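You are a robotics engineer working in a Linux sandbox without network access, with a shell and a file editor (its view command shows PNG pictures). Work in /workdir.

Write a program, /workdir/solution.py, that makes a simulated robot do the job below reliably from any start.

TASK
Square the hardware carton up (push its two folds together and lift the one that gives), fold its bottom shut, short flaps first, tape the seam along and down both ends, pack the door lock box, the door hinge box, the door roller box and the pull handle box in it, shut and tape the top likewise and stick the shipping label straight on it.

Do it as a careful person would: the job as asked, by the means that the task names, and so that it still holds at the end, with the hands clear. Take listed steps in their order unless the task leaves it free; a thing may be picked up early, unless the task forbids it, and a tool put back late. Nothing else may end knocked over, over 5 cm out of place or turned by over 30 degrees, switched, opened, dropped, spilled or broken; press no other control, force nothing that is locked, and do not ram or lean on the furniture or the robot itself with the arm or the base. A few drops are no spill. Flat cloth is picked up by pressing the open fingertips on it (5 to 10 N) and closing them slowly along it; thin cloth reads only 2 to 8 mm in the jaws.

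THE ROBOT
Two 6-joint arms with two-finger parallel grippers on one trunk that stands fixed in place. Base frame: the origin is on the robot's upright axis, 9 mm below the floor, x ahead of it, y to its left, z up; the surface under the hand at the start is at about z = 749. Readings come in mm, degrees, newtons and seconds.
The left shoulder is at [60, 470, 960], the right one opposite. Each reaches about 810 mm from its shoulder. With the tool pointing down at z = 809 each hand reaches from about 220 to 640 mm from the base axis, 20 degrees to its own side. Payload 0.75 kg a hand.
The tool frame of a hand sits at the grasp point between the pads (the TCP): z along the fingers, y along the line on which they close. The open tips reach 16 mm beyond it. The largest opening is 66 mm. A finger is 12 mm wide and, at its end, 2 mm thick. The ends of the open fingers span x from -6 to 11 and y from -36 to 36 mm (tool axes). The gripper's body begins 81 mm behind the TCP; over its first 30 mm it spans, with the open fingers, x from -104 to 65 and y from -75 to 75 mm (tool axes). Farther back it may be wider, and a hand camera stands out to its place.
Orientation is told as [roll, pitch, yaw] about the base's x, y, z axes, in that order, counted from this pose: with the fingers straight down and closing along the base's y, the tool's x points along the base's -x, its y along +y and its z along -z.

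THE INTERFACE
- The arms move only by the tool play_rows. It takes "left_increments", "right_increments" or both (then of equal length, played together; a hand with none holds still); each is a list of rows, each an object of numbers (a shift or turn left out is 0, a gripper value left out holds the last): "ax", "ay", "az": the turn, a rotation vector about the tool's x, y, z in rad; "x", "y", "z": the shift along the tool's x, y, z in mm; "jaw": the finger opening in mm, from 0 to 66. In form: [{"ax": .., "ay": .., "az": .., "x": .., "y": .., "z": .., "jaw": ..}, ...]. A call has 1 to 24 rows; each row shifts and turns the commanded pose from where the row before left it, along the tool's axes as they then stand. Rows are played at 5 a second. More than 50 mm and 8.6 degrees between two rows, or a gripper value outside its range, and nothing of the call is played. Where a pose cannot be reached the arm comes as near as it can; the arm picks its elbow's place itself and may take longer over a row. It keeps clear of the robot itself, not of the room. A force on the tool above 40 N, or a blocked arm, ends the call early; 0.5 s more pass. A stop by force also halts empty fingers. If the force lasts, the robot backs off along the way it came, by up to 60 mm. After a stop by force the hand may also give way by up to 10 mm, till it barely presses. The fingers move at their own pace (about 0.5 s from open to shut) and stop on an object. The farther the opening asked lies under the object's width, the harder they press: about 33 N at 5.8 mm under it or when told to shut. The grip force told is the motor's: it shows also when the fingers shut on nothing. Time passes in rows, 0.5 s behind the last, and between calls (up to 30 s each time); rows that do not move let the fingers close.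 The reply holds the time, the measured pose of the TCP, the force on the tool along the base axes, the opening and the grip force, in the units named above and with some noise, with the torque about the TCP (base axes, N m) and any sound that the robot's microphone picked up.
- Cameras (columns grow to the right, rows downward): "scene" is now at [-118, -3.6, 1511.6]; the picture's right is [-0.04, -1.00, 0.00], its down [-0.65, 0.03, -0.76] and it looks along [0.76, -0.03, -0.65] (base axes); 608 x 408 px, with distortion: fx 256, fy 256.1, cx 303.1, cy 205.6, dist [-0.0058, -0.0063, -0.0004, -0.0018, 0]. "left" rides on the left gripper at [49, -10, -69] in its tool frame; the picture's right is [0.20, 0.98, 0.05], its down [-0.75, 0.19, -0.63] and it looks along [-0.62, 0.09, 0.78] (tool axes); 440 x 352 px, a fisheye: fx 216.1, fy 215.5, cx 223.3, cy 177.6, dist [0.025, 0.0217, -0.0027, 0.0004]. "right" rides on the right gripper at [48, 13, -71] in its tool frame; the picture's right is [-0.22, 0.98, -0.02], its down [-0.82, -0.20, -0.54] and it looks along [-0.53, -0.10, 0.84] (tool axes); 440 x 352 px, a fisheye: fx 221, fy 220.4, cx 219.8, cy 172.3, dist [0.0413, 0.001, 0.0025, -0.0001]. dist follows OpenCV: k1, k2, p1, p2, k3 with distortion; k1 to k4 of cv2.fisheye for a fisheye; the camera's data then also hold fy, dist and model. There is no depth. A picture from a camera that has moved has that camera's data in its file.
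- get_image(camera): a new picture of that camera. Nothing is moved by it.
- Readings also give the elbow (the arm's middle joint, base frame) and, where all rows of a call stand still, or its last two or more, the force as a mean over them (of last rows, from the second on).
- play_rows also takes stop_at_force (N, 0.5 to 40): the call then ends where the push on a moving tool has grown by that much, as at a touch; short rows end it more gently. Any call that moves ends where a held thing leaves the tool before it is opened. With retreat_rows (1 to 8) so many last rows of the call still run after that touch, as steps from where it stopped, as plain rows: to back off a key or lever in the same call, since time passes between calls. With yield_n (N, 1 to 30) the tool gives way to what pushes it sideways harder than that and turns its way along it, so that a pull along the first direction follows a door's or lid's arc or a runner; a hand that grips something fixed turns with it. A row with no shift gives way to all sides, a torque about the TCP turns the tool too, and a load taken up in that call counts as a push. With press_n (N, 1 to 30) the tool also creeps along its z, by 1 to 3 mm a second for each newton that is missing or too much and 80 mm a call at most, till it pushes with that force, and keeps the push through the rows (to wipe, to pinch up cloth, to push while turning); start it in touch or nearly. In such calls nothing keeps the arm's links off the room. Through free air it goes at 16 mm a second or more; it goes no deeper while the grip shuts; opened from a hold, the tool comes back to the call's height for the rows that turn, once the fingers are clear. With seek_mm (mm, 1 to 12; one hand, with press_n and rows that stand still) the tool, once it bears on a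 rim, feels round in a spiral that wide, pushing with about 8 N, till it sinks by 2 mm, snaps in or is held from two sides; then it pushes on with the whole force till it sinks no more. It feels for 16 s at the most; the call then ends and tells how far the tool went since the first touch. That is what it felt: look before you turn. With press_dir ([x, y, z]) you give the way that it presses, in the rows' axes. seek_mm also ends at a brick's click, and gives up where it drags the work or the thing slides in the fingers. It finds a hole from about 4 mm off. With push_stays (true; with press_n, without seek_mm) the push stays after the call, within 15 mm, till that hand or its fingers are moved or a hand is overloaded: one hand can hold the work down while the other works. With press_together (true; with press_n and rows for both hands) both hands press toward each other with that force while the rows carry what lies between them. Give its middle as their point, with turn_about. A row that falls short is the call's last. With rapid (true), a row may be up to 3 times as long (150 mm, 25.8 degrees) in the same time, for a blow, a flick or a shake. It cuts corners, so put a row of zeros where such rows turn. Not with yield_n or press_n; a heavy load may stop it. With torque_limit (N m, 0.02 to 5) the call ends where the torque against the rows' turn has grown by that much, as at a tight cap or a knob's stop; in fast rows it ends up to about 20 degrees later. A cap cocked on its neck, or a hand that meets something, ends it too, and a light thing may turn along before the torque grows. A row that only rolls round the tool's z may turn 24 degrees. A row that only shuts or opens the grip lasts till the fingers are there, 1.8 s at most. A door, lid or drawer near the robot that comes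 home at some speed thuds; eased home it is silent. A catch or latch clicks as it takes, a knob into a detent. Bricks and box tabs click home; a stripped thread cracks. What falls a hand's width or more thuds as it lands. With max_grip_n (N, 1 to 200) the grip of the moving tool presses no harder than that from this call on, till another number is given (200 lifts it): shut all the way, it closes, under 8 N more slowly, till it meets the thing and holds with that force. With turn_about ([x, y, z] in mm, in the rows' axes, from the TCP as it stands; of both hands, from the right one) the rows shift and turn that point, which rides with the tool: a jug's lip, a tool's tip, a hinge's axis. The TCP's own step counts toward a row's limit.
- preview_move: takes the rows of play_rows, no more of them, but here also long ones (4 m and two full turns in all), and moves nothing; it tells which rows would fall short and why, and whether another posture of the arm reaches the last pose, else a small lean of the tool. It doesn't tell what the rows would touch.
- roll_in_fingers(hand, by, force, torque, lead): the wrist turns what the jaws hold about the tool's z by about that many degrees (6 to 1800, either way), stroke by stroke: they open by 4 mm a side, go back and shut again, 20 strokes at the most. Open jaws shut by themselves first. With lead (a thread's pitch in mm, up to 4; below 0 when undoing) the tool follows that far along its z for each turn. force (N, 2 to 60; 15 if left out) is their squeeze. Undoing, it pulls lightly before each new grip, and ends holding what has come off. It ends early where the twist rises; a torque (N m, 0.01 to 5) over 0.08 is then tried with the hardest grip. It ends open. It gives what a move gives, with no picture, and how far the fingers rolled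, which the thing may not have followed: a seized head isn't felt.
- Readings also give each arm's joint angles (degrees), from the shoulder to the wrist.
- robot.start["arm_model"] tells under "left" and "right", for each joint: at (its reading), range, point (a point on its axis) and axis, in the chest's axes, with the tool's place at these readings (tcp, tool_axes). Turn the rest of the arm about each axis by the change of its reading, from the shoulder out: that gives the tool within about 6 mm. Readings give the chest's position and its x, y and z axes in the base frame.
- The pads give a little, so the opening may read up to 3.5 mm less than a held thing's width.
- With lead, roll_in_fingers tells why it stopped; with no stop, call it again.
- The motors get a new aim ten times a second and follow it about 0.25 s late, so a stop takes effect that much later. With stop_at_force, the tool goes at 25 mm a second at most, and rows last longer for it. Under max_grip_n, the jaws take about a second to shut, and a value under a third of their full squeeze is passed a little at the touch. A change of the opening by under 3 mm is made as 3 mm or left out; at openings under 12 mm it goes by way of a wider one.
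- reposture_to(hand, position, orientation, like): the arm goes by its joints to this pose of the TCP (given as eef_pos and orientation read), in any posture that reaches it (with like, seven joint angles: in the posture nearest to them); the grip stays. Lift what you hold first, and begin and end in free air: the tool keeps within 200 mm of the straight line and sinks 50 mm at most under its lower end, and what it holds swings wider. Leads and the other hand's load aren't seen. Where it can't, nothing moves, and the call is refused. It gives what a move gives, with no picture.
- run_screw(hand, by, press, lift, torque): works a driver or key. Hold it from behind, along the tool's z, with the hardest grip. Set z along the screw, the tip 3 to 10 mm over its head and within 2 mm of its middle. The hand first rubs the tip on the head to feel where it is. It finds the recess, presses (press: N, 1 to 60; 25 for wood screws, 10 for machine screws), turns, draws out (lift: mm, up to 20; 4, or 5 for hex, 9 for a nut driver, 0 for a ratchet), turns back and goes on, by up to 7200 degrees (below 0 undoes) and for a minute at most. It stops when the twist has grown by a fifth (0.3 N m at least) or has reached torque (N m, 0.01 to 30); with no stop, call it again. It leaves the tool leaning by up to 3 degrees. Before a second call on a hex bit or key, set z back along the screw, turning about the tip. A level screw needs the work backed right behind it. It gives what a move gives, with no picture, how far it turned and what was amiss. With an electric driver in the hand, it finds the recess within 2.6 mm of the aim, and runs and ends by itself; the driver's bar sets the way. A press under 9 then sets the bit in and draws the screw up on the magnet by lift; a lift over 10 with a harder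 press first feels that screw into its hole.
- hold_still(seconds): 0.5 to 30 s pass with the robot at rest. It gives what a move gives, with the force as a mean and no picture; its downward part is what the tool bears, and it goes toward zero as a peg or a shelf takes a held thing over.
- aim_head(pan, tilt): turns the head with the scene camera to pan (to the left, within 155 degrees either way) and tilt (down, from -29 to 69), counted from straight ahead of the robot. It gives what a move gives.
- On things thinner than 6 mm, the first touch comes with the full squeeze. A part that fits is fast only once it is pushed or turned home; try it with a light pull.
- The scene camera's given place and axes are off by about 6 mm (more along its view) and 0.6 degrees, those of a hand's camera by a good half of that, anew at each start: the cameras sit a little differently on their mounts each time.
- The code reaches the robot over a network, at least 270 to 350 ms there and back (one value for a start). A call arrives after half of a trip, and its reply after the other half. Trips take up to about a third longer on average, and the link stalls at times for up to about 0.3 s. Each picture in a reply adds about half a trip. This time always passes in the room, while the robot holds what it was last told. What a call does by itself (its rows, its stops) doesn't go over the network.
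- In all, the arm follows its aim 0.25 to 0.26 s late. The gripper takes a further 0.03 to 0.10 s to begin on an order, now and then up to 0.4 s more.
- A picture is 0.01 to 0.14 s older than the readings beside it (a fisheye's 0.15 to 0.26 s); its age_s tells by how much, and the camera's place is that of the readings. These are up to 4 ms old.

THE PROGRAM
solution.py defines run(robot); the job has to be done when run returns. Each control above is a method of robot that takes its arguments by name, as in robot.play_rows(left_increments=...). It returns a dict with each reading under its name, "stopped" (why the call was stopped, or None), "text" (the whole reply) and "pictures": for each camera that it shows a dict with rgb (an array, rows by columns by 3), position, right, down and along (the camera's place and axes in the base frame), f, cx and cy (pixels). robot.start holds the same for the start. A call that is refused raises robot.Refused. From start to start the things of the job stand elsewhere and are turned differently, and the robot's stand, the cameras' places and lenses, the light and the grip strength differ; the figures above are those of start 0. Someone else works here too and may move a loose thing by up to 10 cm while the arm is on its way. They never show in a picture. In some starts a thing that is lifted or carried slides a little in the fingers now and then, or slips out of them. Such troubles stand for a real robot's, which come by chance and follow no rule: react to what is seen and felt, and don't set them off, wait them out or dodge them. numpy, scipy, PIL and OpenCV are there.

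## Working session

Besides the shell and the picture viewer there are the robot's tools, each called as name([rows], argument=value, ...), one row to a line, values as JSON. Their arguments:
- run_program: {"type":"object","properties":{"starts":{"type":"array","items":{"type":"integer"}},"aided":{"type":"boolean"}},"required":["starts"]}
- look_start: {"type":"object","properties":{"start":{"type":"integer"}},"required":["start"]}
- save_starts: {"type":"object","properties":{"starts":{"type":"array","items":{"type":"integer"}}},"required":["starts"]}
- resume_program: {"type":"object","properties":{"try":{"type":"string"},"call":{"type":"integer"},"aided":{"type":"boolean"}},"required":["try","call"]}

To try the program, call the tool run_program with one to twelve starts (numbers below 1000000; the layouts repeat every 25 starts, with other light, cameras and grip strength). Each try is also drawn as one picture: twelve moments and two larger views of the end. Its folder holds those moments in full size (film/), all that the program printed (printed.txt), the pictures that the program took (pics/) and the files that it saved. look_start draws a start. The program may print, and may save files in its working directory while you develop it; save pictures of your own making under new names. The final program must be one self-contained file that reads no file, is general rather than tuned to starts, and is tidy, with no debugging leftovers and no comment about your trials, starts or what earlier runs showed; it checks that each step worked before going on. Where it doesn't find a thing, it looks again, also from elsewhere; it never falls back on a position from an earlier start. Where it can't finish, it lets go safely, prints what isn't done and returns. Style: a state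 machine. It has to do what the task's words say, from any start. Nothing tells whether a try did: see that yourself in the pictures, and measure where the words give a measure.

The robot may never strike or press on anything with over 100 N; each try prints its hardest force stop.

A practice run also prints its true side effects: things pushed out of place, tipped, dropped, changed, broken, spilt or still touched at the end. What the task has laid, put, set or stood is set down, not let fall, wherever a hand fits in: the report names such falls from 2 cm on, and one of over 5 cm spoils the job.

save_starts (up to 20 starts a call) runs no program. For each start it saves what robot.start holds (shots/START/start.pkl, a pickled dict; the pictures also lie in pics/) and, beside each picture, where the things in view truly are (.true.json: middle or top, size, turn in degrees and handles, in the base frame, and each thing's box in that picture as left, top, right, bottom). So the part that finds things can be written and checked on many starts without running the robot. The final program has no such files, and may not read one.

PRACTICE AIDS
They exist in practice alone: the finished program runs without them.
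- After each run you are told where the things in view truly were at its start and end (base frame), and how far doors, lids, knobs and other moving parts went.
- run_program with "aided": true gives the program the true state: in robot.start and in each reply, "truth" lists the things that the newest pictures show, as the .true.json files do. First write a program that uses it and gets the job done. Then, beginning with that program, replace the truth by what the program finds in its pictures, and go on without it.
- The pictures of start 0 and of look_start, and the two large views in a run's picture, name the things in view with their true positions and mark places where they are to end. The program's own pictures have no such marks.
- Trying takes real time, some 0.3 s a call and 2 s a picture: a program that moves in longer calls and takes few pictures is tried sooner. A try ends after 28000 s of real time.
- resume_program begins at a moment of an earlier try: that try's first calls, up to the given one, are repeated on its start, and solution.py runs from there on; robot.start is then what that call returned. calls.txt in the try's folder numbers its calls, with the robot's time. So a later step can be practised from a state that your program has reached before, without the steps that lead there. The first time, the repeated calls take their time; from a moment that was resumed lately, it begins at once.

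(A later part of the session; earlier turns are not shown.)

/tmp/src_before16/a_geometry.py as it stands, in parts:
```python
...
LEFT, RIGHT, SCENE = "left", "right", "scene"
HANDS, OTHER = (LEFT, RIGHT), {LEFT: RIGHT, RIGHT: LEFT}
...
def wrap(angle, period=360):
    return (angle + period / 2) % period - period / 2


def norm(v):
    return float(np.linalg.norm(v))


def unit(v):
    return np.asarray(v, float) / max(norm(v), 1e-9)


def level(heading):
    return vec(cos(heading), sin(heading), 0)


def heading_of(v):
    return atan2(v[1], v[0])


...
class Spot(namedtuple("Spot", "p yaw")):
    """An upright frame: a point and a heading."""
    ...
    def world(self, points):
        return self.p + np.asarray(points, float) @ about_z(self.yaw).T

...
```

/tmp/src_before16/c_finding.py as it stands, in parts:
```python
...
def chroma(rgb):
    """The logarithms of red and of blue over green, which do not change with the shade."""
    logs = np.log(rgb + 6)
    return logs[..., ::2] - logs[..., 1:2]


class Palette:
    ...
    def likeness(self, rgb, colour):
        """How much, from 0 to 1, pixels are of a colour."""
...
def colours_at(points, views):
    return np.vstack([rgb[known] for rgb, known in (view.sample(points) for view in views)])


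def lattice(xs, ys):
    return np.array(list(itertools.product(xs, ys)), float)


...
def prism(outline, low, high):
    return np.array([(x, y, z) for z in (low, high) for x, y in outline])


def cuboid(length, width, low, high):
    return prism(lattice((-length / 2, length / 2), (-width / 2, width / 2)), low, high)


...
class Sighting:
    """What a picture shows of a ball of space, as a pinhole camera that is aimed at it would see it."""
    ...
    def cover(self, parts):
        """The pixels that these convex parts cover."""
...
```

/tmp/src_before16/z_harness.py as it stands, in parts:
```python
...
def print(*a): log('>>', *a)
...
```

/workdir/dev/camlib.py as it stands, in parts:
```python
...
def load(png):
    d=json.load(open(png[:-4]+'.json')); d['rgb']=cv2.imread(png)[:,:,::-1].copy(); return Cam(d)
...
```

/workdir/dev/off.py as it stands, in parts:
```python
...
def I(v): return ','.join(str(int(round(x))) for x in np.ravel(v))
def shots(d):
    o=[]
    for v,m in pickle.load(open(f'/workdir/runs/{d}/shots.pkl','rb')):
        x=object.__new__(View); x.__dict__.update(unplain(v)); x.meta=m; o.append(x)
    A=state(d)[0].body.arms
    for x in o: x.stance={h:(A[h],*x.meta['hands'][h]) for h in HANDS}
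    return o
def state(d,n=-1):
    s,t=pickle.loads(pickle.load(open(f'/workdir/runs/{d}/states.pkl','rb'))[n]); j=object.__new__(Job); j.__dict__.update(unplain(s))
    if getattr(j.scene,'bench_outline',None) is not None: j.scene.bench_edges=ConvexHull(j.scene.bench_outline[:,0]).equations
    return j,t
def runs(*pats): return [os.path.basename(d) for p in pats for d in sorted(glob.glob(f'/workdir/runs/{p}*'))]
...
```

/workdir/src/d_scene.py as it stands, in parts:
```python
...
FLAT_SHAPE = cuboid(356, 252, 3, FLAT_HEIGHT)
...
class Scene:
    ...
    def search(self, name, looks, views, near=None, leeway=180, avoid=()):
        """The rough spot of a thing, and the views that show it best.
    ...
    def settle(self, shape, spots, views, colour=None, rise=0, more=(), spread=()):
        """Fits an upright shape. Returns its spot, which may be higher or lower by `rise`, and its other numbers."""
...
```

```bash
cd /workdir && cat src/z_harness.py; ls dev; for d in runs/*; do [ -f $d/shots.pkl ] && echo -n "$(basename $d) "; done | tr ' ' '\n' | tail -90 | tr '\n' ' '
```

```text
# ===================================================================== practice harness (not in the final program)
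import pickle, time, traceback, builtins
np.set_printoptions(precision=1, suppress=True, linewidth=200)
LOG = open('log.txt', 'w'); DEV = dict(n=0, truth={}, seen=[], shots=[], states={})
def log(*a): builtins.print('\n', *a, file=LOG, flush=True, end='')
def add(*a): builtins.print(' ', *a, file=LOG, flush=True, end='')
def print(*a): log('>>', *a)
def I(v): return ','.join(str(int(round(x))) for x in np.ravel(v))
def note(reply):
    if 'truth' in reply:
        DEV['seen'] = []
        for t in reply['truth']:
            k = t['name'].replace('hardware carton ', ''); DEV['truth'][k] = t; DEV['seen'].append(k)
def true_carton():
    T = {k: DEV['truth'][k] for k in DEV['seen']}; a = DEV.get('wall', 90)
    for k in ('left wall', 'right wall'): a = T[k]['now'] if k in T else a
    if 'back wall' in T: a = 180 - T['back wall']['now']
    DEV['wall'] = a; s = vec(cos(a), 0, sin(a)) * 76.8; o = -s; A = []; B = []
    mid = {'front': o, 'back': s, 'left': vec(-106.8, 0, 0), 'right': vec(106.8, 0, 0)}
    for k, t in T.items():
        w = k.split()
        if k == 'hardware carton': A += [o]; B += [t['centre']]
        elif w[-1] == 'wall': A += [mid[w[0]]]; B += [t['centre']]
        elif w[-1] == 'flap': A += [mid[w[0]] + vec(0, (1 if w[1] == 'top' else -1) * (47 if w[0] in ('left', 'right') else 50.5), 0)]; B += [t['pivot']]
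    A = np.array(A); B = np.array(B, float)
    if len(A) < 3 or np.linalg.svd(A - A.mean(0))[1][1] < 40:
        t = T.get('hardware carton')
        if not t or 'inside' not in T: return None
        X = level(t['yaw']); N = level(t['yaw'] + 90); N = N * np.sign(N @ (vec(*T['inside']['top']) - t['centre'])) * sin(t['tilt']) + UP * cos(t['tilt'])
        R = np.c_[X, np.cross(N, X), N]
        return vec(*t['centre']) - R @ o, R, a
    R = Rotation.align_vectors(B - B.mean(0), A - A.mean(0))[0].as_matrix()
    return B.mean(0) - R @ A.mean(0), R, a
def clog():
    t = true_carton()
    if t is None: return
    DEV['carton'] = t; fl = ''
    c, R, a = t; o = f"C {I(c)} y{atan2(R[1, 0], R[0, 0]):.0f} w{a:.0f}" + ("" if abs(R[2]).max() > .9995 else f" up{I(R[2] * 57)}")
    for k, t in sorted(DEV['truth'].items(), key=lambda kv: kv[0].split()[::-1]):
        if k.endswith('flap') and k in DEV['seen'] and abs(t['now'] - DEV.get(k, 0)) > 2.5: DEV[k] = t['now']; fl += f" {''.join(w[0] for w in k.split()[:2])}={t['now'] + .01:.0f}"
    now = np.r_[c, 100 * R.ravel(), 1.5 * a]
    if abs(now - DEV.get('last', 0)).max() > 3: add(o); DEV['last'] = now
    if fl: add(fl)
def true_gun(body):
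    t = DEV['truth']['red tape gun']; c = vec(*t['centre']); v = vec(*t['handles'][0]) - c
    R = Rotation.align_vectors([v, -body.pose(RIGHT).R[:, 1]], [vec(-93.3, -17.3, 0), vec(0, 1, 0)], weights=[np.inf, 1])[0].as_matrix()
    return c - R @ GUN_MIDDLE, R
def glog(body):
    r, G = true_gun(body); t = body.pose(RIGHT); H = t.R.T @ G; c = DEV['job'].scene.carton
    add(f"G{I(t.R.T @ (r - t.p))} a{atan2(H[0, 0], H[2, 0]):.0f}" + (f" R{I(Spot(DEV['carton'][0], c.yaw).local(r))}" if c and norm(r - c.p) < 300 else f" z{r[2]:.0f}"))
_call, _look, _step = Body.call, Body.look, Job.step
def call(self, control, **kw):
    DEV['n'] += 1; old = dict(DEV['truth']); reply = _call(self, control, **kw); note(reply)
    if control == 'play_rows':
        o = f"#{DEV['n']}"
        for h in HANDS:
            if h + '_increments' in kw:
                e = self.pose(h).p - self.aim(h).p; dq = abs(self.joints(h) - self.arms[h].q).max(); f = vec(*reply[h + '_ft_force'])
                o += f" |{h[0]} {I(self.tip(h))}" + (f" e{I(e)}" if norm(e) > 3 else '') + (f" dq{dq:.0f}" if dq > 8 else '') + (f" f{I(f)}" if norm(f) > 12 else '') + (f" g{self.gap(h):.1f}" if abs(self.gap(h) - self.arms[h].jaw) > 1.5 else '')
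        log(o)
    if reply.get('stopped'): add('STOP', reply['stopped'][:110])
    for l in reply['text'].split('\n'):
        if l and control != 'get_image' and not any(k in l[:25] for k in ('eef_pos', 'orientation', 'ft_', 'mean force', 'finger_gap', 'grip_force', 'joint angles', 'elbow', 'joints allow', 'chest ', 'head pan', 'time_s', 'stops so far', 'stopped in')): add('<<' + l[:150] + '>>')
    if control != 'get_image' or kw['camera'] == SCENE: clog()
    for k in DEV['seen']:
        t = DEV['truth'][k]
        if k == 'red tape gun' and 15 < self.gap(RIGHT) < 32 and self.arms[RIGHT].load and control == 'play_rows': glog(self)
        elif (k.endswith('box') or k in ('label feeder', 'red tape gun', 'shipping label')) and k in old and norm(vec(*t['centre']) - old[k]['centre']) > 3: add(f"[{k.split()[-2]} {I(t['centre'])} y{t['yaw']:.0f} t{t['tilt']:.0f}]")
    return reply
def look(self, *cams):
    views = _look(self, *cams); add('(' + ''.join(c[0] for c in cams) + f"{len(DEV['shots'])})")
    for v in views: DEV['shots'].append((copy.copy(v), dict(n=DEV['n'], state=DEV.get('state'), truth=dict(DEV['truth']), seen=list(DEV['seen']), carton=true_carton(), hands={h: (self.joints(h), self.gap(h)) for h in HANDS})))
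    return views
def plain(o):
    if isinstance(o, tuple) and hasattr(o, '_fields'): return ('@nt', type(o).__name__, [plain(v) for v in o])
    if isinstance(o, (list, tuple, set)): return type(o)(plain(v) for v in o)
    if isinstance(o, dict): return {k: plain(v) for k, v in o.items() if k not in ('robot', 'readings')}
    if type(o).__name__ in globals() and hasattr(o, '__dict__') and not isinstance(o, Rotation): return ('@ob', type(o).__name__, plain(o.__dict__))
    return o
def unplain(o):
    if isinstance(o, tuple) and o and isinstance(o[0], str) and o[0] == '@nt': return globals()[o[1]](*unplain(o[2]))
    if isinstance(o, tuple) and o and isinstance(o[0], str) and o[0] == '@ob': x = object.__new__(globals()[o[1]]); x.__dict__.update(unplain(o[2])); return modern(x)
    if isinstance(o, (list, tuple, set)): return type(o)(unplain(v) for v in o)
    if isinstance(o, dict): return {k: Counter(v) if k in ('visits', 'setbacks', 'sounds', 'parkings') else unplain(v) for k, v in o.items()}
    return o
def modern(x):
    if 'bench_colours' in x.__dict__:
        x.palettes = {c: object.__new__(Palette) for c in x.bench_colours}
        for c, b in x.__dict__.pop('bench_colours').items(): x.palettes[c].bench, x.palettes[c].hues = b, {**HUES, 'card': (-53, .25, .42)}
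    return x
class Enough(BaseException): pass
def step(self):
    DEV['state'] = self.state; DEV['states'][DEV['n']] = pickle.dumps((plain(self.__dict__), DEV['truth']))
    log(f"== {self.state} @{DEV['n']} t={self.body.readings['time_s']:.0f}")
    DEV['count'] = DEV.get('count', 0) + 1
    if self.state in UNTIL and DEV['count'] > 1: raise Enough
    _step(self)
Body.call, Body.look, Job.step = call, look, step
def watch_find(kind):
    f = getattr(Scene, 'find_' + kind)
    def g(self, *a, **k):
        r = f(self, *a, **k); T = DEV['truth']; t = None; more = ''
            s = r.spot if kind == 'box' else r
            if kind in ('carton', 'flat', 'tube'):
                c, R, w = DEV['carton']; t = Spot(c, heading_of(R[:, 0])); more = '' if kind == 'flat' else f" s{self.skew:.0f}" + (f" {I(self.flaps)}" if kind == 'carton' else '')
            elif kind == 'gun': t = Spot(Spot(vec(*T['red tape gun']['centre']), T['red tape gun']['yaw']).world(-GUN_MIDDLE), T['red tape gun']['yaw'])
            elif kind == 'held_label': add(f"{{held {I(r)} agr{self.agreement:.2f}}}")
            elif kind == 'hold': add(f"{{hold {I(r.p)} a{atan2(r.R[0, 0], r.R[2, 0]):.0f}}}")
            else:
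                x = T[a[0] if kind == 'box' else 'shipping label']; t = Spot(vec(*x['centre']), x['yaw'] + 90 * (kind != 'box'))

            if t: add(f"{{{kind} {I((s.p - t.p)[:2])} {wrap(s.yaw - t.yaw, 180):.0f}°{more}}}")
        return r
    setattr(Scene, 'find_' + kind, g)
for _k in ('carton', 'flat', 'tube', 'gun', 'hold', 'box', 'label', 'held_label', 'stuck_label'): watch_find(_k)
_cover = Scene.tape_cover
def cover(self, v): r = _cover(self, v); add(f"{{tape {I(100 * np.array(r))}}}"); return r
Scene.tape_cover = cover
def run(robot):
    note(robot.start); job = DEV['job'] = Job(robot)
    if RESUME:
        DEV['n'] = RESUME[0]; d, tr = pickle.loads(RESUME[1]); job.__dict__.update(unplain(d)); DEV['truth'] = {**tr, **DEV['truth']}
        job.body.robot, job.body.readings = robot, dict(robot.start); job.body.__dict__.setdefault('sounds', Counter()); job.state = STATE or job.state; job.scene.__dict__ = {**Scene().__dict__, **job.scene.__dict__}
        if getattr(job.scene, 'bench_outline', None) is not None: job.scene.bench_edges = ConvexHull(job.scene.bench_outline[:, 0]).equations
    try: (extra if 'extra' in globals() else Job.run)(job)
    except Enough: pass
    except Exception: log(' / '.join(l.strip()[-110:] for l in traceback.format_exc().split('\n') if 'File' in l or l[:1].strip())[-200:][::1].replace('File "solution.py", line ', ''))
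    finally:
        log(f"== end t={job.body.readings['time_s']:.0f} cpu={time.process_time():.0f} mb={__import__('resource').getrusage(0).ru_maxrss // 1000}")
        for v, d in DEV['shots']: v.place(job.body.mounts[v.camera])
        pickle.dump([({k: plain(x) for k, x in v.__dict__.items() if k in ('camera', 'stance', 'arm', 'q', 'rgb', 'focal', 'centre', 'lens', 'fisheye', 'p', 'R', 'mount')}, d) for v, d in DEV['shots']], open('shots.pkl', 'wb'))
        DEV['states'][-1] = pickle.dumps((plain(job.__dict__), DEV['truth'])); pickle.dump(DEV['states'], open('states.pkl', 'wb'))
        if AWAY: robot.aim_head(pan=150, tilt=-20)
an1.py
bx.py
cal0.py
camlib.py
col.py
col2.py
dl.py
dr.py
dry.py
e1.py
e2.py
e3.py
e4.py
e5.py
e6.py
fc.py
fitk.py
fitk2.py
fitk3.py
fitk4.py
fitk5.py
jump.py
kin.py
last.sh
lay.py
lib0.py
lib1.py
lib2.py
mc.py
mk.sh
mont.py
off.py
orth.py
p1.py
p2.py
plan1.py
probe.py
q.py
scenes.pkl
see1.py
see2.py
see3.py
see4.py
see5.py
st1.py
st2.py
t1.py
t2.py
t3.py
tc.py
tc2.py
tc3.py
truepose.py
truth.py
why.py
wp.py
x.py
x_stop.py
094_start12 095_start0 095_start5 096_start5 097_start5 098_start5 099_start5 100_start5 101_start5 102_start0 102_start1 102_start12 102_start3 103_start0 104_start0 105_start25 105_start26 105_start28 105_start37 106_start28 107_start28 108_start28 109_start20 109_start21 109_start22 109_start23 109_start24 109_start25 109_start26 109_start29 110_start23 111_start24 112_start24 113_start24 114_start24 115_start24 116_start22 117_start52 117_start57 117_start61 117_start63 117_start66 118_start61 119_start61 121_start52 121_start57 121_start59 121_start63 121_start64 121_start69 122_start59 123_start59 124_start21 124_start22 124_start57 124_start59 124_start63 124_start65 125_start75 125_start78 125_start83 125_start85 125_start87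 125_start92 125_start93 125_start95 126_start101 126_start102 126_start104 126_start105 126_start106 126_start111 126_start116 126_start119 126_start121 126_start122 126_start123 126_start124 127_start104 128_start104 129_start104 130_start104 131_start111 133_start213 133_start215 133_start220 133_start222 136_start213 137_start213 139_start318 
```

```bash
cd /workdir && cat dev/fc.py; cat > /tmp/lt.py <<'E'
exec(open('/workdir/dev/off.py').read())
for r in runs('125_','126_','133_','139_'):
    V=[v for v in shots(r) if v.meta['state']=='calibrate']
    S=pickle.load(open(f'/workdir/runs/{r}/states.pkl','rb')); n=sorted(k for k in S if k>0)[0]
    s=state(r,n)[0].scene
    card=s.flat.world(prism(lattice(range(-150,151,15),range(-100,101,15)),3,9))
    leaf=s.leaflet.spot.world([(x,0.54*h-90,h) for x in range(-190,191,15) for h in range(15,250,15)])
    o=r
    for cam in (*HANDS,SCENE):
        own=[v for v in V if v.camera==cam]; P=s.palettes[cam]
        c,l=colours_at(card,own),colours_at(leaf,own)
        tc,tl=(np.median(chroma(x)-chroma(P.bench),axis=0) for x in (c,l))
        o+=f" | c{norm(tc):.2f} l{tl@unit(tc)/norm(tc):.2f} like{P.likeness(l,'card').mean():.2f} sh{np.median(l[:,1])/np.median(c[:,1]):.2f}"
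    print(o)
E
python3 /tmp/lt.py
```

```text
exec(open('/workdir/dev/off.py').read())
def flapclear(a,c):
    P=c.local(dense_hand(a)); 
    d=np.c_[np.maximum(abs(P[:,0])-107,0),np.maximum(P[:,2]-OPEN_END,0)]
    return [round(float(np.min(np.where(d.any(1),np.hypot(np.linalg.norm(d,axis=1),np.maximum(75-s*P[:,1],0)),75-s*P[:,1])))) for s in (-1,1)]
c=Spot(vec(360,-5,745+OPEN_END),-32)
for k in HANDS:
 arm=Arm(k)
 for h in HANDS:
  A=joined(shutting_short_flap(c,h))[k]
  print(k,' '.join(dict.fromkeys(f"{norm(a.p-200*a.R[:,2]-arm.shoulder):.0f}({I(flapclear(a,c))})" for a in A)), round(arm.best_ease(A)), round(min(c.local(dense_hand(a))[:,2].min() for a in A)))
125_start75 | c0.62 l0.45 like0.28 sh1.34 | c0.68 l0.44 like0.28 sh1.39 | c0.68 l0.49 like0.31 sh1.48
125_start78 | c0.63 l0.51 like0.53 sh1.32 | c0.60 l0.48 like0.46 sh1.29 | c0.66 l0.55 like0.73 sh1.45
125_start83 | c0.67 l0.51 like0.64 sh1.20 | c0.52 l0.52 like0.67 sh1.21 | c0.60 l0.54 like0.69 sh1.30
125_start85 | c0.76 l0.51 like0.56 sh1.47 | c0.66 l0.49 like0.47 sh1.42 | c0.76 l0.52 like0.59 sh1.59
125_start87 | c0.82 l0.46 like0.33 sh1.40 | c0.76 l0.47 like0.35 sh1.45 | c0.90 l0.47 like0.37 sh1.58
125_start92 | c0.61 l0.53 like0.63 sh1.29 | c0.52 l0.51 like0.61 sh1.28 | c0.69 l0.52 like0.62 sh1.39
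125_start93 | c0.72 l0.36 like0.20 sh1.09 | c0.72 l0.36 like0.18 sh1.20 | c0.72 l0.40 like0.23 sh1.29
125_start95 | c0.74 l0.41 like0.35 sh1.36 | c0.64 l0.41 like0.33 sh1.42 | c0.88 l0.40 like0.32 sh1.51
126_start101 | c0.67 l0.58 like0.82 sh1.54 | c0.68 l0.55 like0.68 sh1.47 | c0.66 l0.59 like0.88 sh1.64
126_start102 | c0.66 l0.57 like0.68 sh1.05 | c0.65 l0.55 like0.65 sh1.22 | c0.64 l0.57 like0.72 sh1.28
126_start104 | c0.61 l0.43 like0.22 sh1.18 | c0.65 l0.42 like0.22 sh1.24 | c0.66 l0.42 like0.21 sh1.31
126_start105 | c0.55 l0.50 like0.35 sh1.38 | c0.60 l0.47 like0.30 sh1.37 | c0.66 l0.52 like0.39 sh1.49
126_start106 | c0.81 l0.44 like0.31 sh1.33 | c0.82 l0.43 like0.30 sh1.34 | c0.83 l0.44 like0.32 sh1.43
126_start111 | c0.69 l0.38 like0.27 sh1.31 | c0.68 l0.37 like0.22 sh1.44 | c0.83 l0.37 like0.24 sh1.56
126_start116 | c0.50 l0.56 like0.72 sh1.27 | c0.53 l0.54 like0.69 sh1.29 | c0.65 l0.57 like0.76 sh1.41
126_start119 | c0.58 l0.43 like0.35 sh1.23 | c0.55 l0.44 like0.36 sh1.26 | c0.61 l0.43 like0.38 sh1.42
126_start121 | c0.78 l0.36 like0.27 sh1.17 | c0.65 l0.35 like0.26 sh1.03 | c0.77 l0.38 like0.27 sh1.23
126_start122 | c0.67 l0.36 like0.30 sh1.32 | c0.66 l0.35 like0.30 sh1.37 | c0.76 l0.38 like0.30 sh1.46
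126_start123 | c0.48 l0.43 like0.35 sh1.27 | c0.52 l0.45 like0.33 sh1.29 | c0.54 l0.45 like0.34 sh1.32
126_start124 | c0.71 l0.52 like0.57 sh1.48 | c0.70 l0.49 like0.56 sh1.37 | c0.83 l0.53 like0.62 sh1.51
133_start213 | c0.56 l0.48 like0.49 sh1.41 | c0.62 l0.46 like0.39 sh1.38 | c0.70 l0.49 like0.55 sh1.50
133_start215 | c0.59 l0.58 like0.61 sh1.18 | c0.58 l0.57 like0.56 sh1.20 | c0.59 l0.60 like0.62 sh1.26
133_start220 | c0.71 l0.37 like0.24 sh1.34 | c0.65 l0.38 like0.23 sh1.33 | c0.79 l0.38 like0.22 sh1.41
133_start222 | c0.71 l0.39 like0.34 sh1.25 | c0.61 l0.39 like0.34 sh1.25 | c0.65 l0.44 like0.39 sh1.34
139_start318 | c0.59 l0.54 like0.70 sh1.15 | c0.57 l0.51 like0.60 sh1.19 | c0.66 l0.56 like0.73 sh1.24
```

```bash
cd /workdir && cat > /tmp/lt2.py <<'E'
exec(open('/workdir/dev/off.py').read())
for r in runs('125_','126_','133_'):
    s=state(r)[0].scene; R_=[];per=[]
    for v in shots(r):
        m=v.meta
        if m['state'] not in('stand_up','true_up','fold_short_flaps','spread_flaps','pack','turn_over','take_label') or not m['carton']: continue
        c,R,w=m['carton']
        core=c+cuboid(200,90,-70,70)@R.T
        sg=Sighting(v,c,200); M=(cv2.erode(sg.cover([core]),np.ones((9,9)))>0)&sg.known
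        if M.sum()<2000: continue
        P=s.palettes[v.camera]; d,b,f=P.hues['card']; t=chroma(sg.rgb[M])-chroma(P.bench)
        x=(t@level(d)[:2]-0.7*abs(t@level(d+90)[:2]))/(f/0.62); R_.append(x[::7]); per.append([(x<.5).mean(),(x<.6).mean(),(x<.7).mean()])
    x=np.concatenate(R_); per=np.array(per)
    print(r,len(R_),I(100*np.percentile(x,[1,3,10,25,50,90])),'below .5/.6/.7 mean',I(100*per.mean(0)),'max',I(100*per.max(0)))
E
python3 /tmp/lt2.py
```

```text
125_start75 63 9,46,82,95,100,115 below .5/.6/.7 mean 3,4,5 max 24,25,27
125_start78 71 8,48,81,91,96,111 below .5/.6/.7 mean 4,5,6 max 36,38,43
125_start83 62 29,55,83,94,99,116 below .5/.6/.7 mean 2,3,4 max 20,21,24
125_start85 65 33,50,84,95,100,113 below .5/.6/.7 mean 3,3,6 max 22,32,48
125_start87 64 34,45,77,93,99,112 below .5/.6/.7 mean 3,4,6 max 35,43,59
125_start92 65 8,37,74,94,100,117 below .5/.6/.7 mean 4,6,8 max 26,31,46
125_start93 67 18,42,77,86,94,113 below .5/.6/.7 mean 3,4,6 max 35,37,40
125_start95 61 11,34,77,94,100,115 below .5/.6/.7 mean 4,5,8 max 27,31,61
126_start101 78 3,49,78,96,102,115 below .5/.6/.7 mean 3,5,6 max 39,41,49Traceback (most recent call last):
  File "/tmp/lt2.py", line 13, in <module>
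    x=np.concatenate(R_); per=np.array(per)
ValueError: need at least one array to concatenate
```

```bash
cd /workdir && ./ed d <<'E'
        spot, views = self.search("carton", [marks], views, Spot(None, -180), 90)
=>
        spot, views = self.search("carton", [marks], views, self.flat, 90)
E
./ed g <<'E'
                guess.tube, guess.carton = (None if state == "plan_squaring" else near), (near if state == "true_up" else None)
=>
                guess.flat, guess.tube = near, (None if state == "plan_squaring" else near)
                guess.carton = near if state == "true_up" else None
E
cat > dev/thr.py <<'E'
exec(open('/workdir/dev/off.py').read())
cv2.setNumThreads(1)
KIND=dict(slide_flat='flat',square='flat',stand_up='tube',**{k:'carton' for k in('true_up','fold_short_flaps','check_tape','turn_over','spread_flaps','take_label')})
out=[]
for r in runs('125_','126_','133_','139_')[int(sys.argv[1])::2]:
    V=shots(r); N=sorted(k for k in pickle.load(open(f'/workdir/runs/{r}/states.pkl','rb')) if k>0)
    for n,n2 in zip(N,N[1:]+[1e9]):
        j=state(r,n)[0]; kind=KIND.get(j.state)
        W=[v for v in V if n<v.meta['n']<=n2][:3]
        if not kind or [v.camera for v in W]!=[SCENE,*HANDS] or not W[0].meta['carton'] or (j.state=='square' and j.scene.tube): continue
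        c,R,w=W[0].meta['carton']; row=[]
        for lo,hi in ((.38,.62),(.5,.74),(.58,.78)):
            s=copy.deepcopy(j.scene)
            for P in s.palettes.values():
                d,b,f=P.hues['card']; P.hues['card']=(d,lo*f/.62,hi*f/.62)
            try: p=getattr(s,'find_'+kind)(W); row.append((norm((p.p-c)[:2]),abs(wrap(p.yaw-heading_of(R[:,0]),180)),s.agreement,s.skew,*s.flaps))
            except Setback: row.append((999,)*8)
        out.append((r,n,kind,row))
pickle.dump(out,open(f'/tmp/thr{sys.argv[1]}.pkl','wb'))
E
export OMP_NUM_THREADS=1 OPENBLAS_NUM_THREADS=1; (python3 dev/thr.py 0 & python3 dev/thr.py 1; wait)
cat > /tmp/thr_s.py <<'E'
import pickle,numpy as np
np.set_printoptions(precision=2,suppress=True,linewidth=200)
O=sum((pickle.load(open(f'/tmp/thr{i}.pkl','rb')) for i in(0,1)),[])
for k in('flat','tube','carton'):
    A=np.array([o[3] for o in O if o[2]==k]); print(k,len(A))
    for i in range(3): print(' pos',np.percentile(A[:,i,0],[50,90,99,100]),'yaw',np.percentile(A[:,i,1],[50,90,99,100]),'agr',np.percentile(A[:,i,2],[0,10,50]),'dskew',np.percentile(abs(A[:,i,3]-A[:,0,3]),[50,90,100]),'dflap',np.percentile(abs(A[:,i,4:]-A[:,0,4:]),[50,90,99,100]))
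for o in O:
    a=np.array(o[3])
    if a[:,0].max()>9 or a[:,1].max()>4: print(o[:3],a[:,0],a[:,1])
E
python3 /tmp/thr_s.py
```

```text
flat 118
 pos [ 1.65  3.7  57.46 58.01] yaw [ 0.58  1.3  89.69 89.88] agr [0.5  0.61 0.82] dskew [0. 0. 0.] dflap [0. 0. 0. 0.]
 pos [ 1.74  3.55 57.3  58.01] yaw [ 0.48  1.25 89.58 89.61] agr [0.54 0.78 0.86] dskew [0. 0. 0.] dflap [0. 0. 0. 0.]
 pos [ 1.64  3.65 56.96 60.05] yaw [ 0.46  1.39 89.53 89.86] agr [0.55 0.79 0.88] dskew [0. 0. 0.] dflap [0. 0. 0. 0.]
tube 21
 pos [1.7  3.24 3.71 3.76] yaw [0.23 0.8  0.87 0.87] agr [0.7  0.74 0.83] dskew [0. 0. 0.] dflap [0. 0. 0. 0.]
 pos [2.53 3.3  3.63 3.64] yaw [0.27 0.72 0.93 0.97] agr [0.82 0.83 0.86] dskew [0.75 1.25 2.  ] dflap [0. 0. 0. 0.]
 pos [2.87 3.87 5.04 5.06] yaw [0.27 0.94 1.13 1.17] agr [0.82 0.84 0.87] dskew [1.25 2.   2.75] dflap [0. 0. 0. 0.]
carton 230
 pos [2.3  4.38 5.92 6.62] yaw [0.73 1.39 1.84 2.03] agr [0.58 0.72 0.81] dskew [0. 0. 0.] dflap [0. 0. 0. 0.]
 pos [2.99 5.1  6.29 7.22] yaw [0.89 1.61 2.02 2.29] agr [0.73 0.79 0.85] dskew [0.   0.36 1.74] dflap [ 1.32  7.57 26.69 49.8 ]
 pos [3.47 6.03 7.21 8.06] yaw [0.91 1.79 2.34 2.63] agr [0.72 0.8  0.86] dskew [0.   0.6  2.25] dflap [ 2.28 12.   47.11 49.8 ]
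('139_start318', 141, 'flat') [56.52 56.52 55.96] [89.71 89.05 89.16]
('139_start318', 156, 'flat') [56.51 57.01 57.01] [89.21 89.35 88.99]
('139_start318', 171, 'flat') [57.6  56.73 56.73] [89.61 89.61 89.61]
('139_start318', 186, 'flat') [55.9  56.14 60.05] [89.61 89.43 89.86]
('139_start318', 201, 'flat') [56.79 57.36 53.32] [89.49 88.59 88.84]
('139_start318', 216, 'flat') [55.85 52.82 54.3 ] [89.88 89.13 89.13]
('139_start318', 231, 'flat') [58.01 58.01 55.86] [89.61 89.61 88.41]
```

```bash
cd /workdir && ./ed d <<'E'
        spot, views = self.search("carton", [marks], views, self.flat, 90)
        spot, = self.settle(lambda: [FLAT_SHAPE], [spot], views, "card")
=>
        spot, views = self.search("carton", [marks], views, Spot(None, -180), 90)
        spot, = self.settle(lambda: [FLAT_SHAPE], [self.flat or spot, spot], views, "card")
E
./ed g <<'E'
                guess.flat, guess.tube = near, (None if state == "plan_squaring" else near)
                guess.carton = near if state == "true_up" else None
=>
                guess.tube, guess.carton = (None if state == "plan_squaring" else near), (near if state == "true_up" else None)
E
sed -e 's/for lo,hi in .*:/for lo,hi in ((.38,.62),):/' -e "s/^KIND=.*/KIND=dict(slide_flat='flat',square='flat')/" dev/thr.py > /tmp/thr.py
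export OMP_NUM_THREADS=1 OPENBLAS_NUM_THREADS=1; (python3 /tmp/thr.py 0 & python3 /tmp/thr.py 1; wait); sed -e "s/('flat','tube','carton')/('flat',)/" -e 's/range(3)/range(1)/' /tmp/thr_s.py | python3
```

```text
flat 118
 pos [1.86 3.32 4.09 4.37] yaw [0.54 1.   1.46 1.46] agr [0.51 0.61 0.82] dskew [0. 0. 0.] dflap [0. 0. 0. 0.]
```

```bash
cd /workdir && ./mk final && wc -l solution.py && awk 'length>130' solution.py | wc -l && grep -n "RESUME\|pickle\|open(" solution.py | head
```

```text
2247 solution.py
0
```

run_program(starts=[318,400,403,408,409,417,419,420,421,423,424,443])

```text
start 318: the program ran to its end; ended at 1128 s after 471 calls; force stops 0; side effects: none; picture: runs/140_start318/film.png
truly, at the start (base frame, mm): hardware carton middle [320.0, 0.0, 733.0], turned -92.0 degrees; door lock box middle [562.0, 281.0, 748.0], turned -80.0 degrees; hardware carton inside top [276.0, 2.0, 810.0], turned -92.0 degrees; door hinge box middle [438.0, 234.0, 745.0], turned 158.0 degrees; door roller box middle [588.0, 69.0, 749.0], turned -110.0 degrees; pull handle box middle [330.0, 262.0, 744.0], turned -49.0 degrees; shipping label middle [587.0, -270.0, 806.0], turned -83.0 degrees; hardware carton left top flap middle [406.0, 27.0, 740.0], turned to 0.0 degrees (shut 90.0, open 0.0); hardware carton left wall middle [321.0, 30.0, 740.0], turned to 2.0 degrees (shut 90.0, open 0.0); hardware carton back wall middle [315.0, -150.0, 742.0], turned to 178.0 degrees (shut 90.0, open 0.0); hardware carton back bottom flap middle [226.0, -146.0, 742.0], turned to 0.0 degrees (shut 90.0, open 0.0); hardware carton front top flap middle [409.0, -3.0, 733.0], turned to 0.0 degrees (shut 90.0, open 0.0); hardware carton front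 bottom flap middle [232.0, 3.0, 733.0], turned to 0.0 degrees (shut 90.0, open 0.0); hardware carton left bottom flap middle [237.0, 33.0, 740.0], turned to 0.0 degrees (shut 90.0, open 0.0); hardware carton back top flap middle [404.0, -153.0, 742.0], turned to 0.0 degrees (shut 90.0, open 0.0)
truly, at the end (base frame, mm): hardware carton middle [367.0, -75.0, 784.0], turned 150.0 degrees; hardware carton inside top [406.0, -9.0, 739.0], turned 150.0 degrees; shipping label middle [386.0, -37.0, 836.0], turned -120.0 degrees; red tape gun middle [559.0, -488.0, 760.0], turned -75.0 degrees; label feeder middle [613.0, -267.0, 769.0], turned -83.0 degrees; hardware carton front top flap middle [386.0, -42.0, 834.0], turned to 90.3 degrees (shut 90.0, open 0.0); hardware carton right top flap middle [345.0, 28.0, 830.0], turned to 90.0 degrees (shut 90.0, open 0.0); hardware carton left top flap middle [462.0, -43.0, 830.0], turned to 90.0 degrees (shut 90.0, open 0.0); hardware carton back wall middle [441.0, 60.0, 784.0], turned to 91.8 degrees (shut 90.0, open 0.0); hardware carton right wall middle [312.0, 47.0, 784.0], turned to 88.2 degrees (shut 90.0, open 0.0)
truly, parts that move: hardware carton left top flap turns from 90 (shut) to 0 (open) degrees: 0 at the start, 0 to 142.6 on the way, 90 at the end; hardware carton left wall turns from 90 (shut) to 0 (open) degrees: 2 at the start, 2 to 133.9 on the way, 88.2 at the end; hardware carton back wall turns from 90 (shut) to 0 (open) degrees: 178 at the start, 46.1 to 178 on the way, 91.8 at the end; hardware carton back bottom flap turns from 90 (shut) to 0 (open) degrees: 0 at the start, -1.4 to 90.3 on the way, 90 at the end; hardware carton front top flap turns from 90 (shut) to 0 (open) degrees: 0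 at the start, -52.8 to 90.3 on the way, 90.3 at the end; hardware carton front bottom flap turns from 90 (shut) to 0 (open) degrees: 0 at the start, 0 to 90.3 on the way, 90 at the end; hardware carton left bottom flap turns from 90 (shut) to 0 (open) degrees: 0 at the start, 0 to 106.7 on the way, 89.7 at the end; hardware carton back top flap turns from 90 (shut) to 0 (open) degrees: 0 at the start, -50.5 to 90.3 on the way, 90.2 at the end
The label is 0.2 degrees off the seam's line.
The job is done.

start 400: the program ran to its end; ended at 1185 s after 496 calls; force stops 0; side effects: none; picture: runs/140_start400/film.png
truly, at the start (base frame, mm): hardware carton middle [376.0, 124.0, 751.0], turned -56.0 degrees; door lock box middle [589.0, 417.0, 767.0], turned 0.0 degrees; hardware carton inside top [339.0, 99.0, 827.0], turned -56.0 degrees; door hinge box middle [386.0, 393.0, 764.0], turned -174.0 degrees; door roller box middle [343.0, 304.0, 768.0], turned -27.0 degrees; pull handle box middle [615.0, 177.0, 763.0], turned 74.0 degrees; shipping label middle [466.0, -204.0, 824.0], turned -78.0 degrees; hardware carton back bottom flap middle [385.0, -50.0, 760.0], turned to 0.0 degrees (shut 90.0, open 0.0); hardware carton back wall middle [459.0, -1.0, 760.0], turned to 178.0 degrees (shut 90.0, open 0.0); hardware carton front bottom flap middle [302.0, 75.0, 751.0], turned to 0.0 degrees (shut 90.0, open 0.0); hardware carton left bottom flap middle [289.0, 102.0, 757.0], turned to 0.0 degrees (shut 90.0, open 0.0); hardware carton left wall middle [359.0, 149.0, 757.0], turned to 2.0 degrees (shut 90.0, open 0.0); label feeder middle [491.0, -199.0, 786.0], turned -78.0 degrees; hardware carton back top flap middle [533.0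, 48.0, 760.0], turned to 0.0 degrees (shut 90.0, open 0.0); hardware carton front top flap middle [450.0, 173.0, 751.0], turned to 0.0 degrees (shut 90.0, open 0.0); hardware carton left top flap middle [430.0, 196.0, 757.0], turned to 0.0 degrees (shut 90.0, open 0.0)
truly, at the end (base frame, mm): hardware carton middle [329.0, -44.0, 801.0], turned 156.0 degrees; hardware carton inside top [360.0, 27.0, 757.0], turned 156.0 degrees; shipping label middle [343.0, -2.0, 854.0], turned -114.0 degrees; red tape gun middle [451.0, -381.0, 778.0], turned -12.0 degrees; label feeder middle [491.0, -199.0, 786.0], turned -78.0 degrees; hardware carton back wall middle [386.0, 99.0, 801.0], turned to 92.4 degrees (shut 90.0, open 0.0); hardware carton back top flap middle [370.0, 64.0, 852.0], turned to 90.2 degrees (shut 90.0, open 0.0); hardware carton right top flap middle [295.0, 57.0, 848.0], turned to 90.0 degrees (shut 90.0, open 0.0); hardware carton right wall middle [260.0, 71.0, 801.0], turned to 87.6 degrees (shut 90.0, open 0.0)
truly, parts that move: hardware carton back bottom flap turns from 90 (shut) to 0 (open) degrees: 0 at the start, 0 to 90.3 on the way, 90.2 at the end; hardware carton back wall turns from 90 (shut) to 0 (open) degrees: 178 at the start, 45 to 178 on the way, 92.4 at the end; hardware carton front bottom flap turns from 90 (shut) to 0 (open) degrees: 0 at the start, 0 to 90.3 on the way, 90 at the end; hardware carton left bottom flap turns from 90 (shut) to 0 (open) degrees: 0 at the start, 0 to 106.4 on the way, 89.7 at the end; hardware carton left wall turns from 90 (shut) to 0 (open) degrees: 2 at the start, 2 to 135 on the way, 87.6 at the end; hardware carton back top flap turns from 90 (shut) to 0 (open) degrees: 0 at the start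, -50.2 to 90.3 on the way, 90.2 at the end; hardware carton front top flap turns from 90 (shut) to 0 (open) degrees: 0 at the start, -52 to 90.3 on the way, 90.3 at the end; hardware carton left top flap turns from 90 (shut) to 0 (open) degrees: 0 at the start, 0 to 146.1 on the way, 90 at the end
Setback in pack: stopped in row 4 (left hand): the held thing left the tool; the commanded pose is now the measured one
The label is 0.2 degrees off the seam's line.
The job is done.

start 403: the program ran to its end; ended at 1174 s after 472 calls; force stops 0; side effects: none; picture: runs/140_start403/film.png
truly, at the start (base frame, mm): door lock box middle [404.0, 428.0, 761.0], turned 166.0 degrees; hardware carton inside top [460.0, 154.0, 823.0], turned -84.0 degrees; door hinge box middle [318.0, 133.0, 759.0], turned -104.0 degrees; door roller box middle [641.0, 407.0, 762.0], turned 114.0 degrees; pull handle box middle [534.0, 424.0, 758.0], turned 147.0 degrees; shipping label middle [601.0, -153.0, 820.0], turned -100.0 degrees; hardware carton back bottom flap middle [433.0, 0.0, 756.0], turned to 0.0 degrees (shut 90.0, open 0.0); hardware carton back wall middle [521.0, 10.0, 756.0], turned to 178.0 degrees (shut 90.0, open 0.0); hardware carton front bottom flap middle [416.0, 149.0, 746.0], turned to 0.0 degrees (shut 90.0, open 0.0); hardware carton left bottom flap middle [417.0, 179.0, 753.0], turned to 0.0 degrees (shut 90.0, open 0.0); hardware carton left wall middle [501.0, 188.0, 753.0], turned to 2.0 degrees (shut 90.0, open 0.0); hardware carton back top flap middle [609.0, 19.0, 756.0], turned to 0.0 degrees (shut 90.0, open 0.0); hardware carton front top flap middle [593.0, 168.0, 746.0], turned to 0.0 degrees (shut 90.0,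 open 0.0); label feeder middle [626.0, -158.0, 782.0], turned -100.0 degrees; hardware carton left top flap middle [586.0, 198.0, 753.0], turned to 0.0 degrees (shut 90.0, open 0.0); red tape gun middle [432.0, -348.0, 774.0], turned 50.0 degrees
truly, at the end (base frame, mm): hardware carton middle [344.0, -71.0, 797.0], turned 150.0 degrees; hardware carton inside top [383.0, -5.0, 752.0], turned 150.0 degrees; shipping label middle [365.0, -34.0, 850.0], turned -120.0 degrees; red tape gun middle [435.0, -342.0, 774.0], turned 49.0 degrees; hardware carton front top flap middle [364.0, -38.0, 848.0], turned to 90.3 degrees (shut 90.0, open 0.0); hardware carton back wall middle [417.0, 64.0, 797.0], turned to 92.4 degrees (shut 90.0, open 0.0); hardware carton right top flap middle [322.0, 33.0, 844.0], turned to 90.0 degrees (shut 90.0, open 0.0); hardware carton left top flap middle [439.0, -40.0, 844.0], turned to 90.0 degrees (shut 90.0, open 0.0); hardware carton back top flap middle [397.0, 31.0, 848.0], turned to 90.2 degrees (shut 90.0, open 0.0); hardware carton right wall middle [288.0, 51.0, 797.0], turned to 87.6 degrees (shut 90.0, open 0.0)
truly, parts that move: hardware carton back bottom flap turns from 90 (shut) to 0 (open) degrees: 0 at the start, -0.8 to 90.3 on the way, 90.1 at the end; hardware carton back wall turns from 90 (shut) to 0 (open) degrees: 178 at the start, 45 to 178 on the way, 92.4 at the end; hardware carton front bottom flap turns from 90 (shut) to 0 (open) degrees: 0 at the start, -0.5 to 90.3 on the way, 90.2 at the end; hardware carton left bottom flap turns from 90 (shut) to 0 (open) degrees: 0 at the start, 0 to 108.2 on the way, 89.7 at the end; hardware carton left wall turns from 90 (shut) to 0 (open) degrees: 2 at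 the start, 2 to 135 on the way, 87.6 at the end; hardware carton back top flap turns from 90 (shut) to 0 (open) degrees: 0 at the start, -50.6 to 90.3 on the way, 90.2 at the end; hardware carton front top flap turns from 90 (shut) to 0 (open) degrees: 0 at the start, -53.9 to 90.3 on the way, 90.3 at the end; hardware carton left top flap turns from 90 (shut) to 0 (open) degrees: 0 at the start, 0 to 146.2 on the way, 90 at the end
The label is 1.2 degrees off the seam's line.
The job is done.

start 408: the program ran to its end; ended at 1033 s after 425 calls; force stops 0; side effects: none; picture: runs/140_start408/film.png
truly, at the start (base frame, mm): door lock box middle [634.0, 340.0, 762.0], turned 86.0 degrees; hardware carton inside top [358.0, 164.0, 823.0], turned -98.0 degrees; door hinge box middle [479.0, 336.0, 759.0], turned 29.0 degrees; door roller box middle [316.0, 345.0, 763.0], turned -107.0 degrees; pull handle box middle [630.0, 223.0, 758.0], turned 177.0 degrees; shipping label middle [563.0, -188.0, 820.0], turned -123.0 degrees; hardware carton back wall middle [382.0, 9.0, 756.0], turned to 178.0 degrees (shut 90.0, open 0.0); hardware carton back bottom flap middle [294.0, 21.0, 756.0], turned to 0.0 degrees (shut 90.0, open 0.0); hardware carton back top flap middle [470.0, -3.0, 756.0], turned to 0.0 degrees (shut 90.0, open 0.0); hardware carton front bottom flap middle [314.0, 170.0, 746.0], turned to 0.0 degrees (shut 90.0, open 0.0); hardware carton left wall middle [406.0, 187.0, 753.0], turned to 2.0 degrees (shut 90.0, open 0.0); hardware carton left bottom flap middle [322.0, 199.0, 753.0], turned to 0.0 degrees (shut 90.0, open 0.0); hardware carton front top flap middle [490.0, 146.0, 746.0], turned to 0.0 degrees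 (shut 90.0, open 0.0); hardware carton left top flap middle [490.0, 176.0, 753.0], turned to 0.0 degrees (shut 90.0, open 0.0); label feeder middle [585.0, -202.0, 782.0], turned -123.0 degrees; red tape gun middle [408.0, -388.0, 774.0], turned -12.0 degrees
truly, at the end (base frame, mm): hardware carton middle [336.0, -36.0, 797.0], turned 150.0 degrees; shipping label middle [353.0, 4.0, 850.0], turned -120.0 degrees; red tape gun middle [414.0, -391.0, 774.0], turned -13.0 degrees; hardware carton back wall middle [406.0, 101.0, 797.0], turned to 92.5 degrees (shut 90.0, open 0.0); label feeder middle [585.0, -202.0, 782.0], turned -123.0 degrees; hardware carton right top flap middle [312.0, 68.0, 844.0], turned to 89.9 degrees (shut 90.0, open 0.0); hardware carton back top flap middle [387.0, 68.0, 848.0], turned to 90.2 degrees (shut 90.0, open 0.0); hardware carton right wall middle [278.0, 85.0, 797.0], turned to 87.5 degrees (shut 90.0, open 0.0)
truly, parts that move: hardware carton back wall turns from 90 (shut) to 0 (open) degrees: 178 at the start, 45 to 178 on the way, 92.5 at the end; hardware carton back bottom flap turns from 90 (shut) to 0 (open) degrees: 0 at the start, -0.2 to 90.3 on the way, 90.2 at the end; hardware carton back top flap turns from 90 (shut) to 0 (open) degrees: 0 at the start, -49.7 to 90.3 on the way, 90.2 at the end; hardware carton front bottom flap turns from 90 (shut) to 0 (open) degrees: 0 at the start, 0 to 90.3 on the way, 90.2 at the end; hardware carton left wall turns from 90 (shut) to 0 (open) degrees: 2 at the start, 2 to 135 on the way, 87.5 at the end; hardware carton left bottom flap turns from 90 (shut) to 0 (open) degrees: 0 at the start, 0 to 103.8 on the way, 89.7 at the end; hardware carton front top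 flap turns from 90 (shut) to 0 (open) degrees: 0 at the start, -53.6 to 90.3 on the way, 90.3 at the end; hardware carton left top flap turns from 90 (shut) to 0 (open) degrees: 0 at the start, 0 to 147.6 on the way, 90 at the end
The label is 1.3 degrees off the seam's line.
The job is done.

start 409: the program ran to its end; ended at 1131 s after 450 calls; force stops 0; side effects: none; picture: runs/140_start409/film.png
truly, at the start (base frame, mm): door lock box middle [600.0, 368.0, 752.0], turned -75.0 degrees; hardware carton inside top [438.0, 41.0, 811.0], turned -101.0 degrees; door hinge box middle [379.0, 249.0, 749.0], turned -155.0 degrees; door roller box middle [252.0, 121.0, 753.0], turned 102.0 degrees; pull handle box middle [374.0, 407.0, 748.0], turned -94.0 degrees; shipping label middle [373.0, -277.0, 808.0], turned -106.0 degrees; hardware carton back bottom flap middle [365.0, -97.0, 744.0], turned to 0.0 degrees (shut 90.0, open 0.0); hardware carton front bottom flap middle [394.0, 50.0, 735.0], turned to 0.0 degrees (shut 90.0, open 0.0); hardware carton back wall middle [452.0, -114.0, 744.0], turned to 178.0 degrees (shut 90.0, open 0.0); hardware carton left bottom flap middle [404.0, 79.0, 741.0], turned to 0.0 degrees (shut 90.0, open 0.0); label feeder middle [398.0, -284.0, 770.0], turned -106.0 degrees; hardware carton left wall middle [487.0, 62.0, 741.0], turned to 2.0 degrees (shut 90.0, open 0.0); hardware carton back top flap middle [539.0, -132.0, 744.0], turned to 0.0 degrees (shut 90.0, open 0.0); hardware carton front top flap middle [569.0, 15.0, 735.0], turned to 0.0 degrees (shut 90.0, open 0.0); hardware carton left top flap middle [571.0, 46.0, 741.0], turned to 0.0 degrees (shut 90.0, open 0.0); leaflet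 middle [698.0, -171.0, 865.0], turned -105.0 degrees
truly, at the end (base frame, mm): hardware carton middle [321.0, -47.0, 785.0], turned 146.0 degrees; hardware carton inside top [364.0, 17.0, 741.0], turned 146.0 degrees; shipping label middle [341.0, -8.0, 838.0], turned -124.0 degrees; red tape gun middle [431.0, -461.0, 762.0], turned 8.0 degrees; label feeder middle [399.0, -284.0, 770.0], turned -106.0 degrees; hardware carton right top flap middle [305.0, 57.0, 832.0], turned to 90.0 degrees (shut 90.0, open 0.0); hardware carton back wall middle [402.0, 84.0, 785.0], turned to 91.9 degrees (shut 90.0, open 0.0); hardware carton back top flap middle [381.0, 52.0, 836.0], turned to 90.2 degrees (shut 90.0, open 0.0); hardware carton right wall middle [273.0, 78.0, 785.0], turned to 88.1 degrees (shut 90.0, open 0.0)
truly, parts that move: hardware carton back bottom flap turns from 90 (shut) to 0 (open) degrees: 0 at the start, -0.3 to 90.3 on the way, 90.2 at the end; hardware carton front bottom flap turns from 90 (shut) to 0 (open) degrees: 0 at the start, 0 to 90.3 on the way, 90 at the end; hardware carton back wall turns from 90 (shut) to 0 (open) degrees: 178 at the start, 45 to 178 on the way, 91.9 at the end; hardware carton left bottom flap turns from 90 (shut) to 0 (open) degrees: 0 at the start, 0 to 101.7 on the way, 89.7 at the end; hardware carton left wall turns from 90 (shut) to 0 (open) degrees: 2 at the start, 2 to 135 on the way, 88.1 at the end; hardware carton back top flap turns from 90 (shut) to 0 (open) degrees: 0 at the start, -49.1 to 90.3 on the way, 90.2 at the end; hardware carton front top flap turns from 90 (shut) to 0 (open) degrees: 0 at the start, -52.9 to 90.3 on the way, 90.3 at the end; hardware carton left top flap turns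 from 90 (shut) to 0 (open) degrees: 0 at the start, 0 to 143.1 on the way, 90 at the end
The label is 1.2 degrees off the seam's line.
The job is done.

start 417: the program ran to its end; ended at 1088 s after 449 calls; force stops 0; side effects: none; picture: runs/140_start417/film.png
truly, at the start (base frame, mm): hardware carton middle [372.0, 48.0, 739.0], turned -98.0 degrees; door lock box middle [483.0, 363.0, 755.0], turned 25.0 degrees; hardware carton inside top [328.0, 54.0, 816.0], turned -98.0 degrees; door hinge box middle [367.0, 244.0, 752.0], turned 95.0 degrees; door roller box middle [461.0, 269.0, 756.0], turned 46.0 degrees; pull handle box middle [597.0, 134.0, 751.0], turned -58.0 degrees; shipping label middle [538.0, -192.0, 812.0], turned -94.0 degrees; hardware carton back bottom flap middle [262.0, -88.0, 748.0], turned to 0.0 degrees (shut 90.0, open 0.0); hardware carton back wall middle [350.0, -101.0, 748.0], turned to 178.0 degrees (shut 90.0, open 0.0); hardware carton front bottom flap middle [284.0, 61.0, 739.0], turned to 0.0 degrees (shut 90.0, open 0.0); hardware carton left bottom flap middle [292.0, 90.0, 745.0], turned to 0.0 degrees (shut 90.0, open 0.0); hardware carton left wall middle [376.0, 77.0, 745.0], turned to 2.0 degrees (shut 90.0, open 0.0); hardware carton left top flap middle [460.0, 65.0, 745.0], turned to 0.0 degrees (shut 90.0, open 0.0); hardware carton back top flap middle [438.0, -114.0, 748.0], turned to 0.0 degrees (shut 90.0, open 0.0); hardware carton front top flap middle [460.0, 35.0, 739.0], turned to 0.0 degrees (shut 90.0, open 0.0); label feeder middle [564.0, -194.0, 775.0], turned -94.0 degrees
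truly, at the end (base frame, mm): hardware carton middle [335.0, -43.0, 790.0], turned 149.0 degrees; hardware carton inside top [374.0, 23.0, 745.0], turned 149.0 degrees; shipping label middle [357.0, -7.0, 842.0], turned -121.0 degrees; red tape gun middle [442.0, -453.0, 766.0], turned 6.0 degrees; label feeder middle [565.0, -194.0, 775.0], turned -95.0 degrees; hardware carton back wall middle [410.0, 91.0, 790.0], turned to 91.7 degrees (shut 90.0, open 0.0); hardware carton right top flap middle [314.0, 60.0, 836.0], turned to 89.9 degrees (shut 90.0, open 0.0); hardware carton back top flap middle [390.0, 59.0, 840.0], turned to 90.2 degrees (shut 90.0, open 0.0); hardware carton right wall middle [280.0, 79.0, 790.0], turned to 88.3 degrees (shut 90.0, open 0.0)
truly, parts that move: hardware carton back bottom flap turns from 90 (shut) to 0 (open) degrees: 0 at the start, -0.6 to 90.3 on the way, 90.2 at the end; hardware carton back wall turns from 90 (shut) to 0 (open) degrees: 178 at the start, 45 to 178 on the way, 91.7 at the end; hardware carton front bottom flap turns from 90 (shut) to 0 (open) degrees: 0 at the start, 0 to 90.3 on the way, 90 at the end; hardware carton left bottom flap turns from 90 (shut) to 0 (open) degrees: 0 at the start, 0 to 106.3 on the way, 89.7 at the end; hardware carton left wall turns from 90 (shut) to 0 (open) degrees: 2 at the start, 2 to 135 on the way, 88.3 at the end; hardware carton left top flap turns from 90 (shut) to 0 (open) degrees: 0 at the start, 0 to 142.7 on the way, 89.9 at the end; hardware carton back top flap turns from 90 (shut) to 0 (open) degrees: 0 at the start, -52.1 to 90.3 on the way, 90.2 at the end; hardware carton front top flap turns from 90 (shut) to 0 (open) degrees: 0 at the start, -50.7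 to 90.3 on the way, 90.2 at the end
The label is 1.8 degrees off the seam's line.
The job is done.

start 419: the program ran to its end; ended at 1033 s after 431 calls; force stops 0; side effects: none; picture: runs/140_start419/film.png
truly, at the start (base frame, mm): door lock box middle [630.0, 218.0, 762.0], turned -163.0 degrees; hardware carton inside top [455.0, 45.0, 823.0], turned -106.0 degrees; door hinge box middle [448.0, 242.0, 759.0], turned 114.0 degrees; door roller box middle [602.0, 334.0, 763.0], turned 137.0 degrees; pull handle box middle [491.0, 377.0, 758.0], turned -136.0 degrees; shipping label middle [565.0, -292.0, 819.0], turned -124.0 degrees; hardware carton back bottom flap middle [371.0, -87.0, 755.0], turned to 0.0 degrees (shut 90.0, open 0.0); hardware carton back wall middle [456.0, -112.0, 755.0], turned to 178.0 degrees (shut 90.0, open 0.0); hardware carton front bottom flap middle [412.0, 57.0, 746.0], turned to 0.0 degrees (shut 90.0, open 0.0); hardware carton left bottom flap middle [424.0, 85.0, 753.0], turned to 0.0 degrees (shut 90.0, open 0.0); hardware carton left wall middle [506.0, 61.0, 753.0], turned to 2.0 degrees (shut 90.0, open 0.0); hardware carton back top flap middle [542.0, -136.0, 755.0], turned to 0.0 degrees (shut 90.0, open 0.0)
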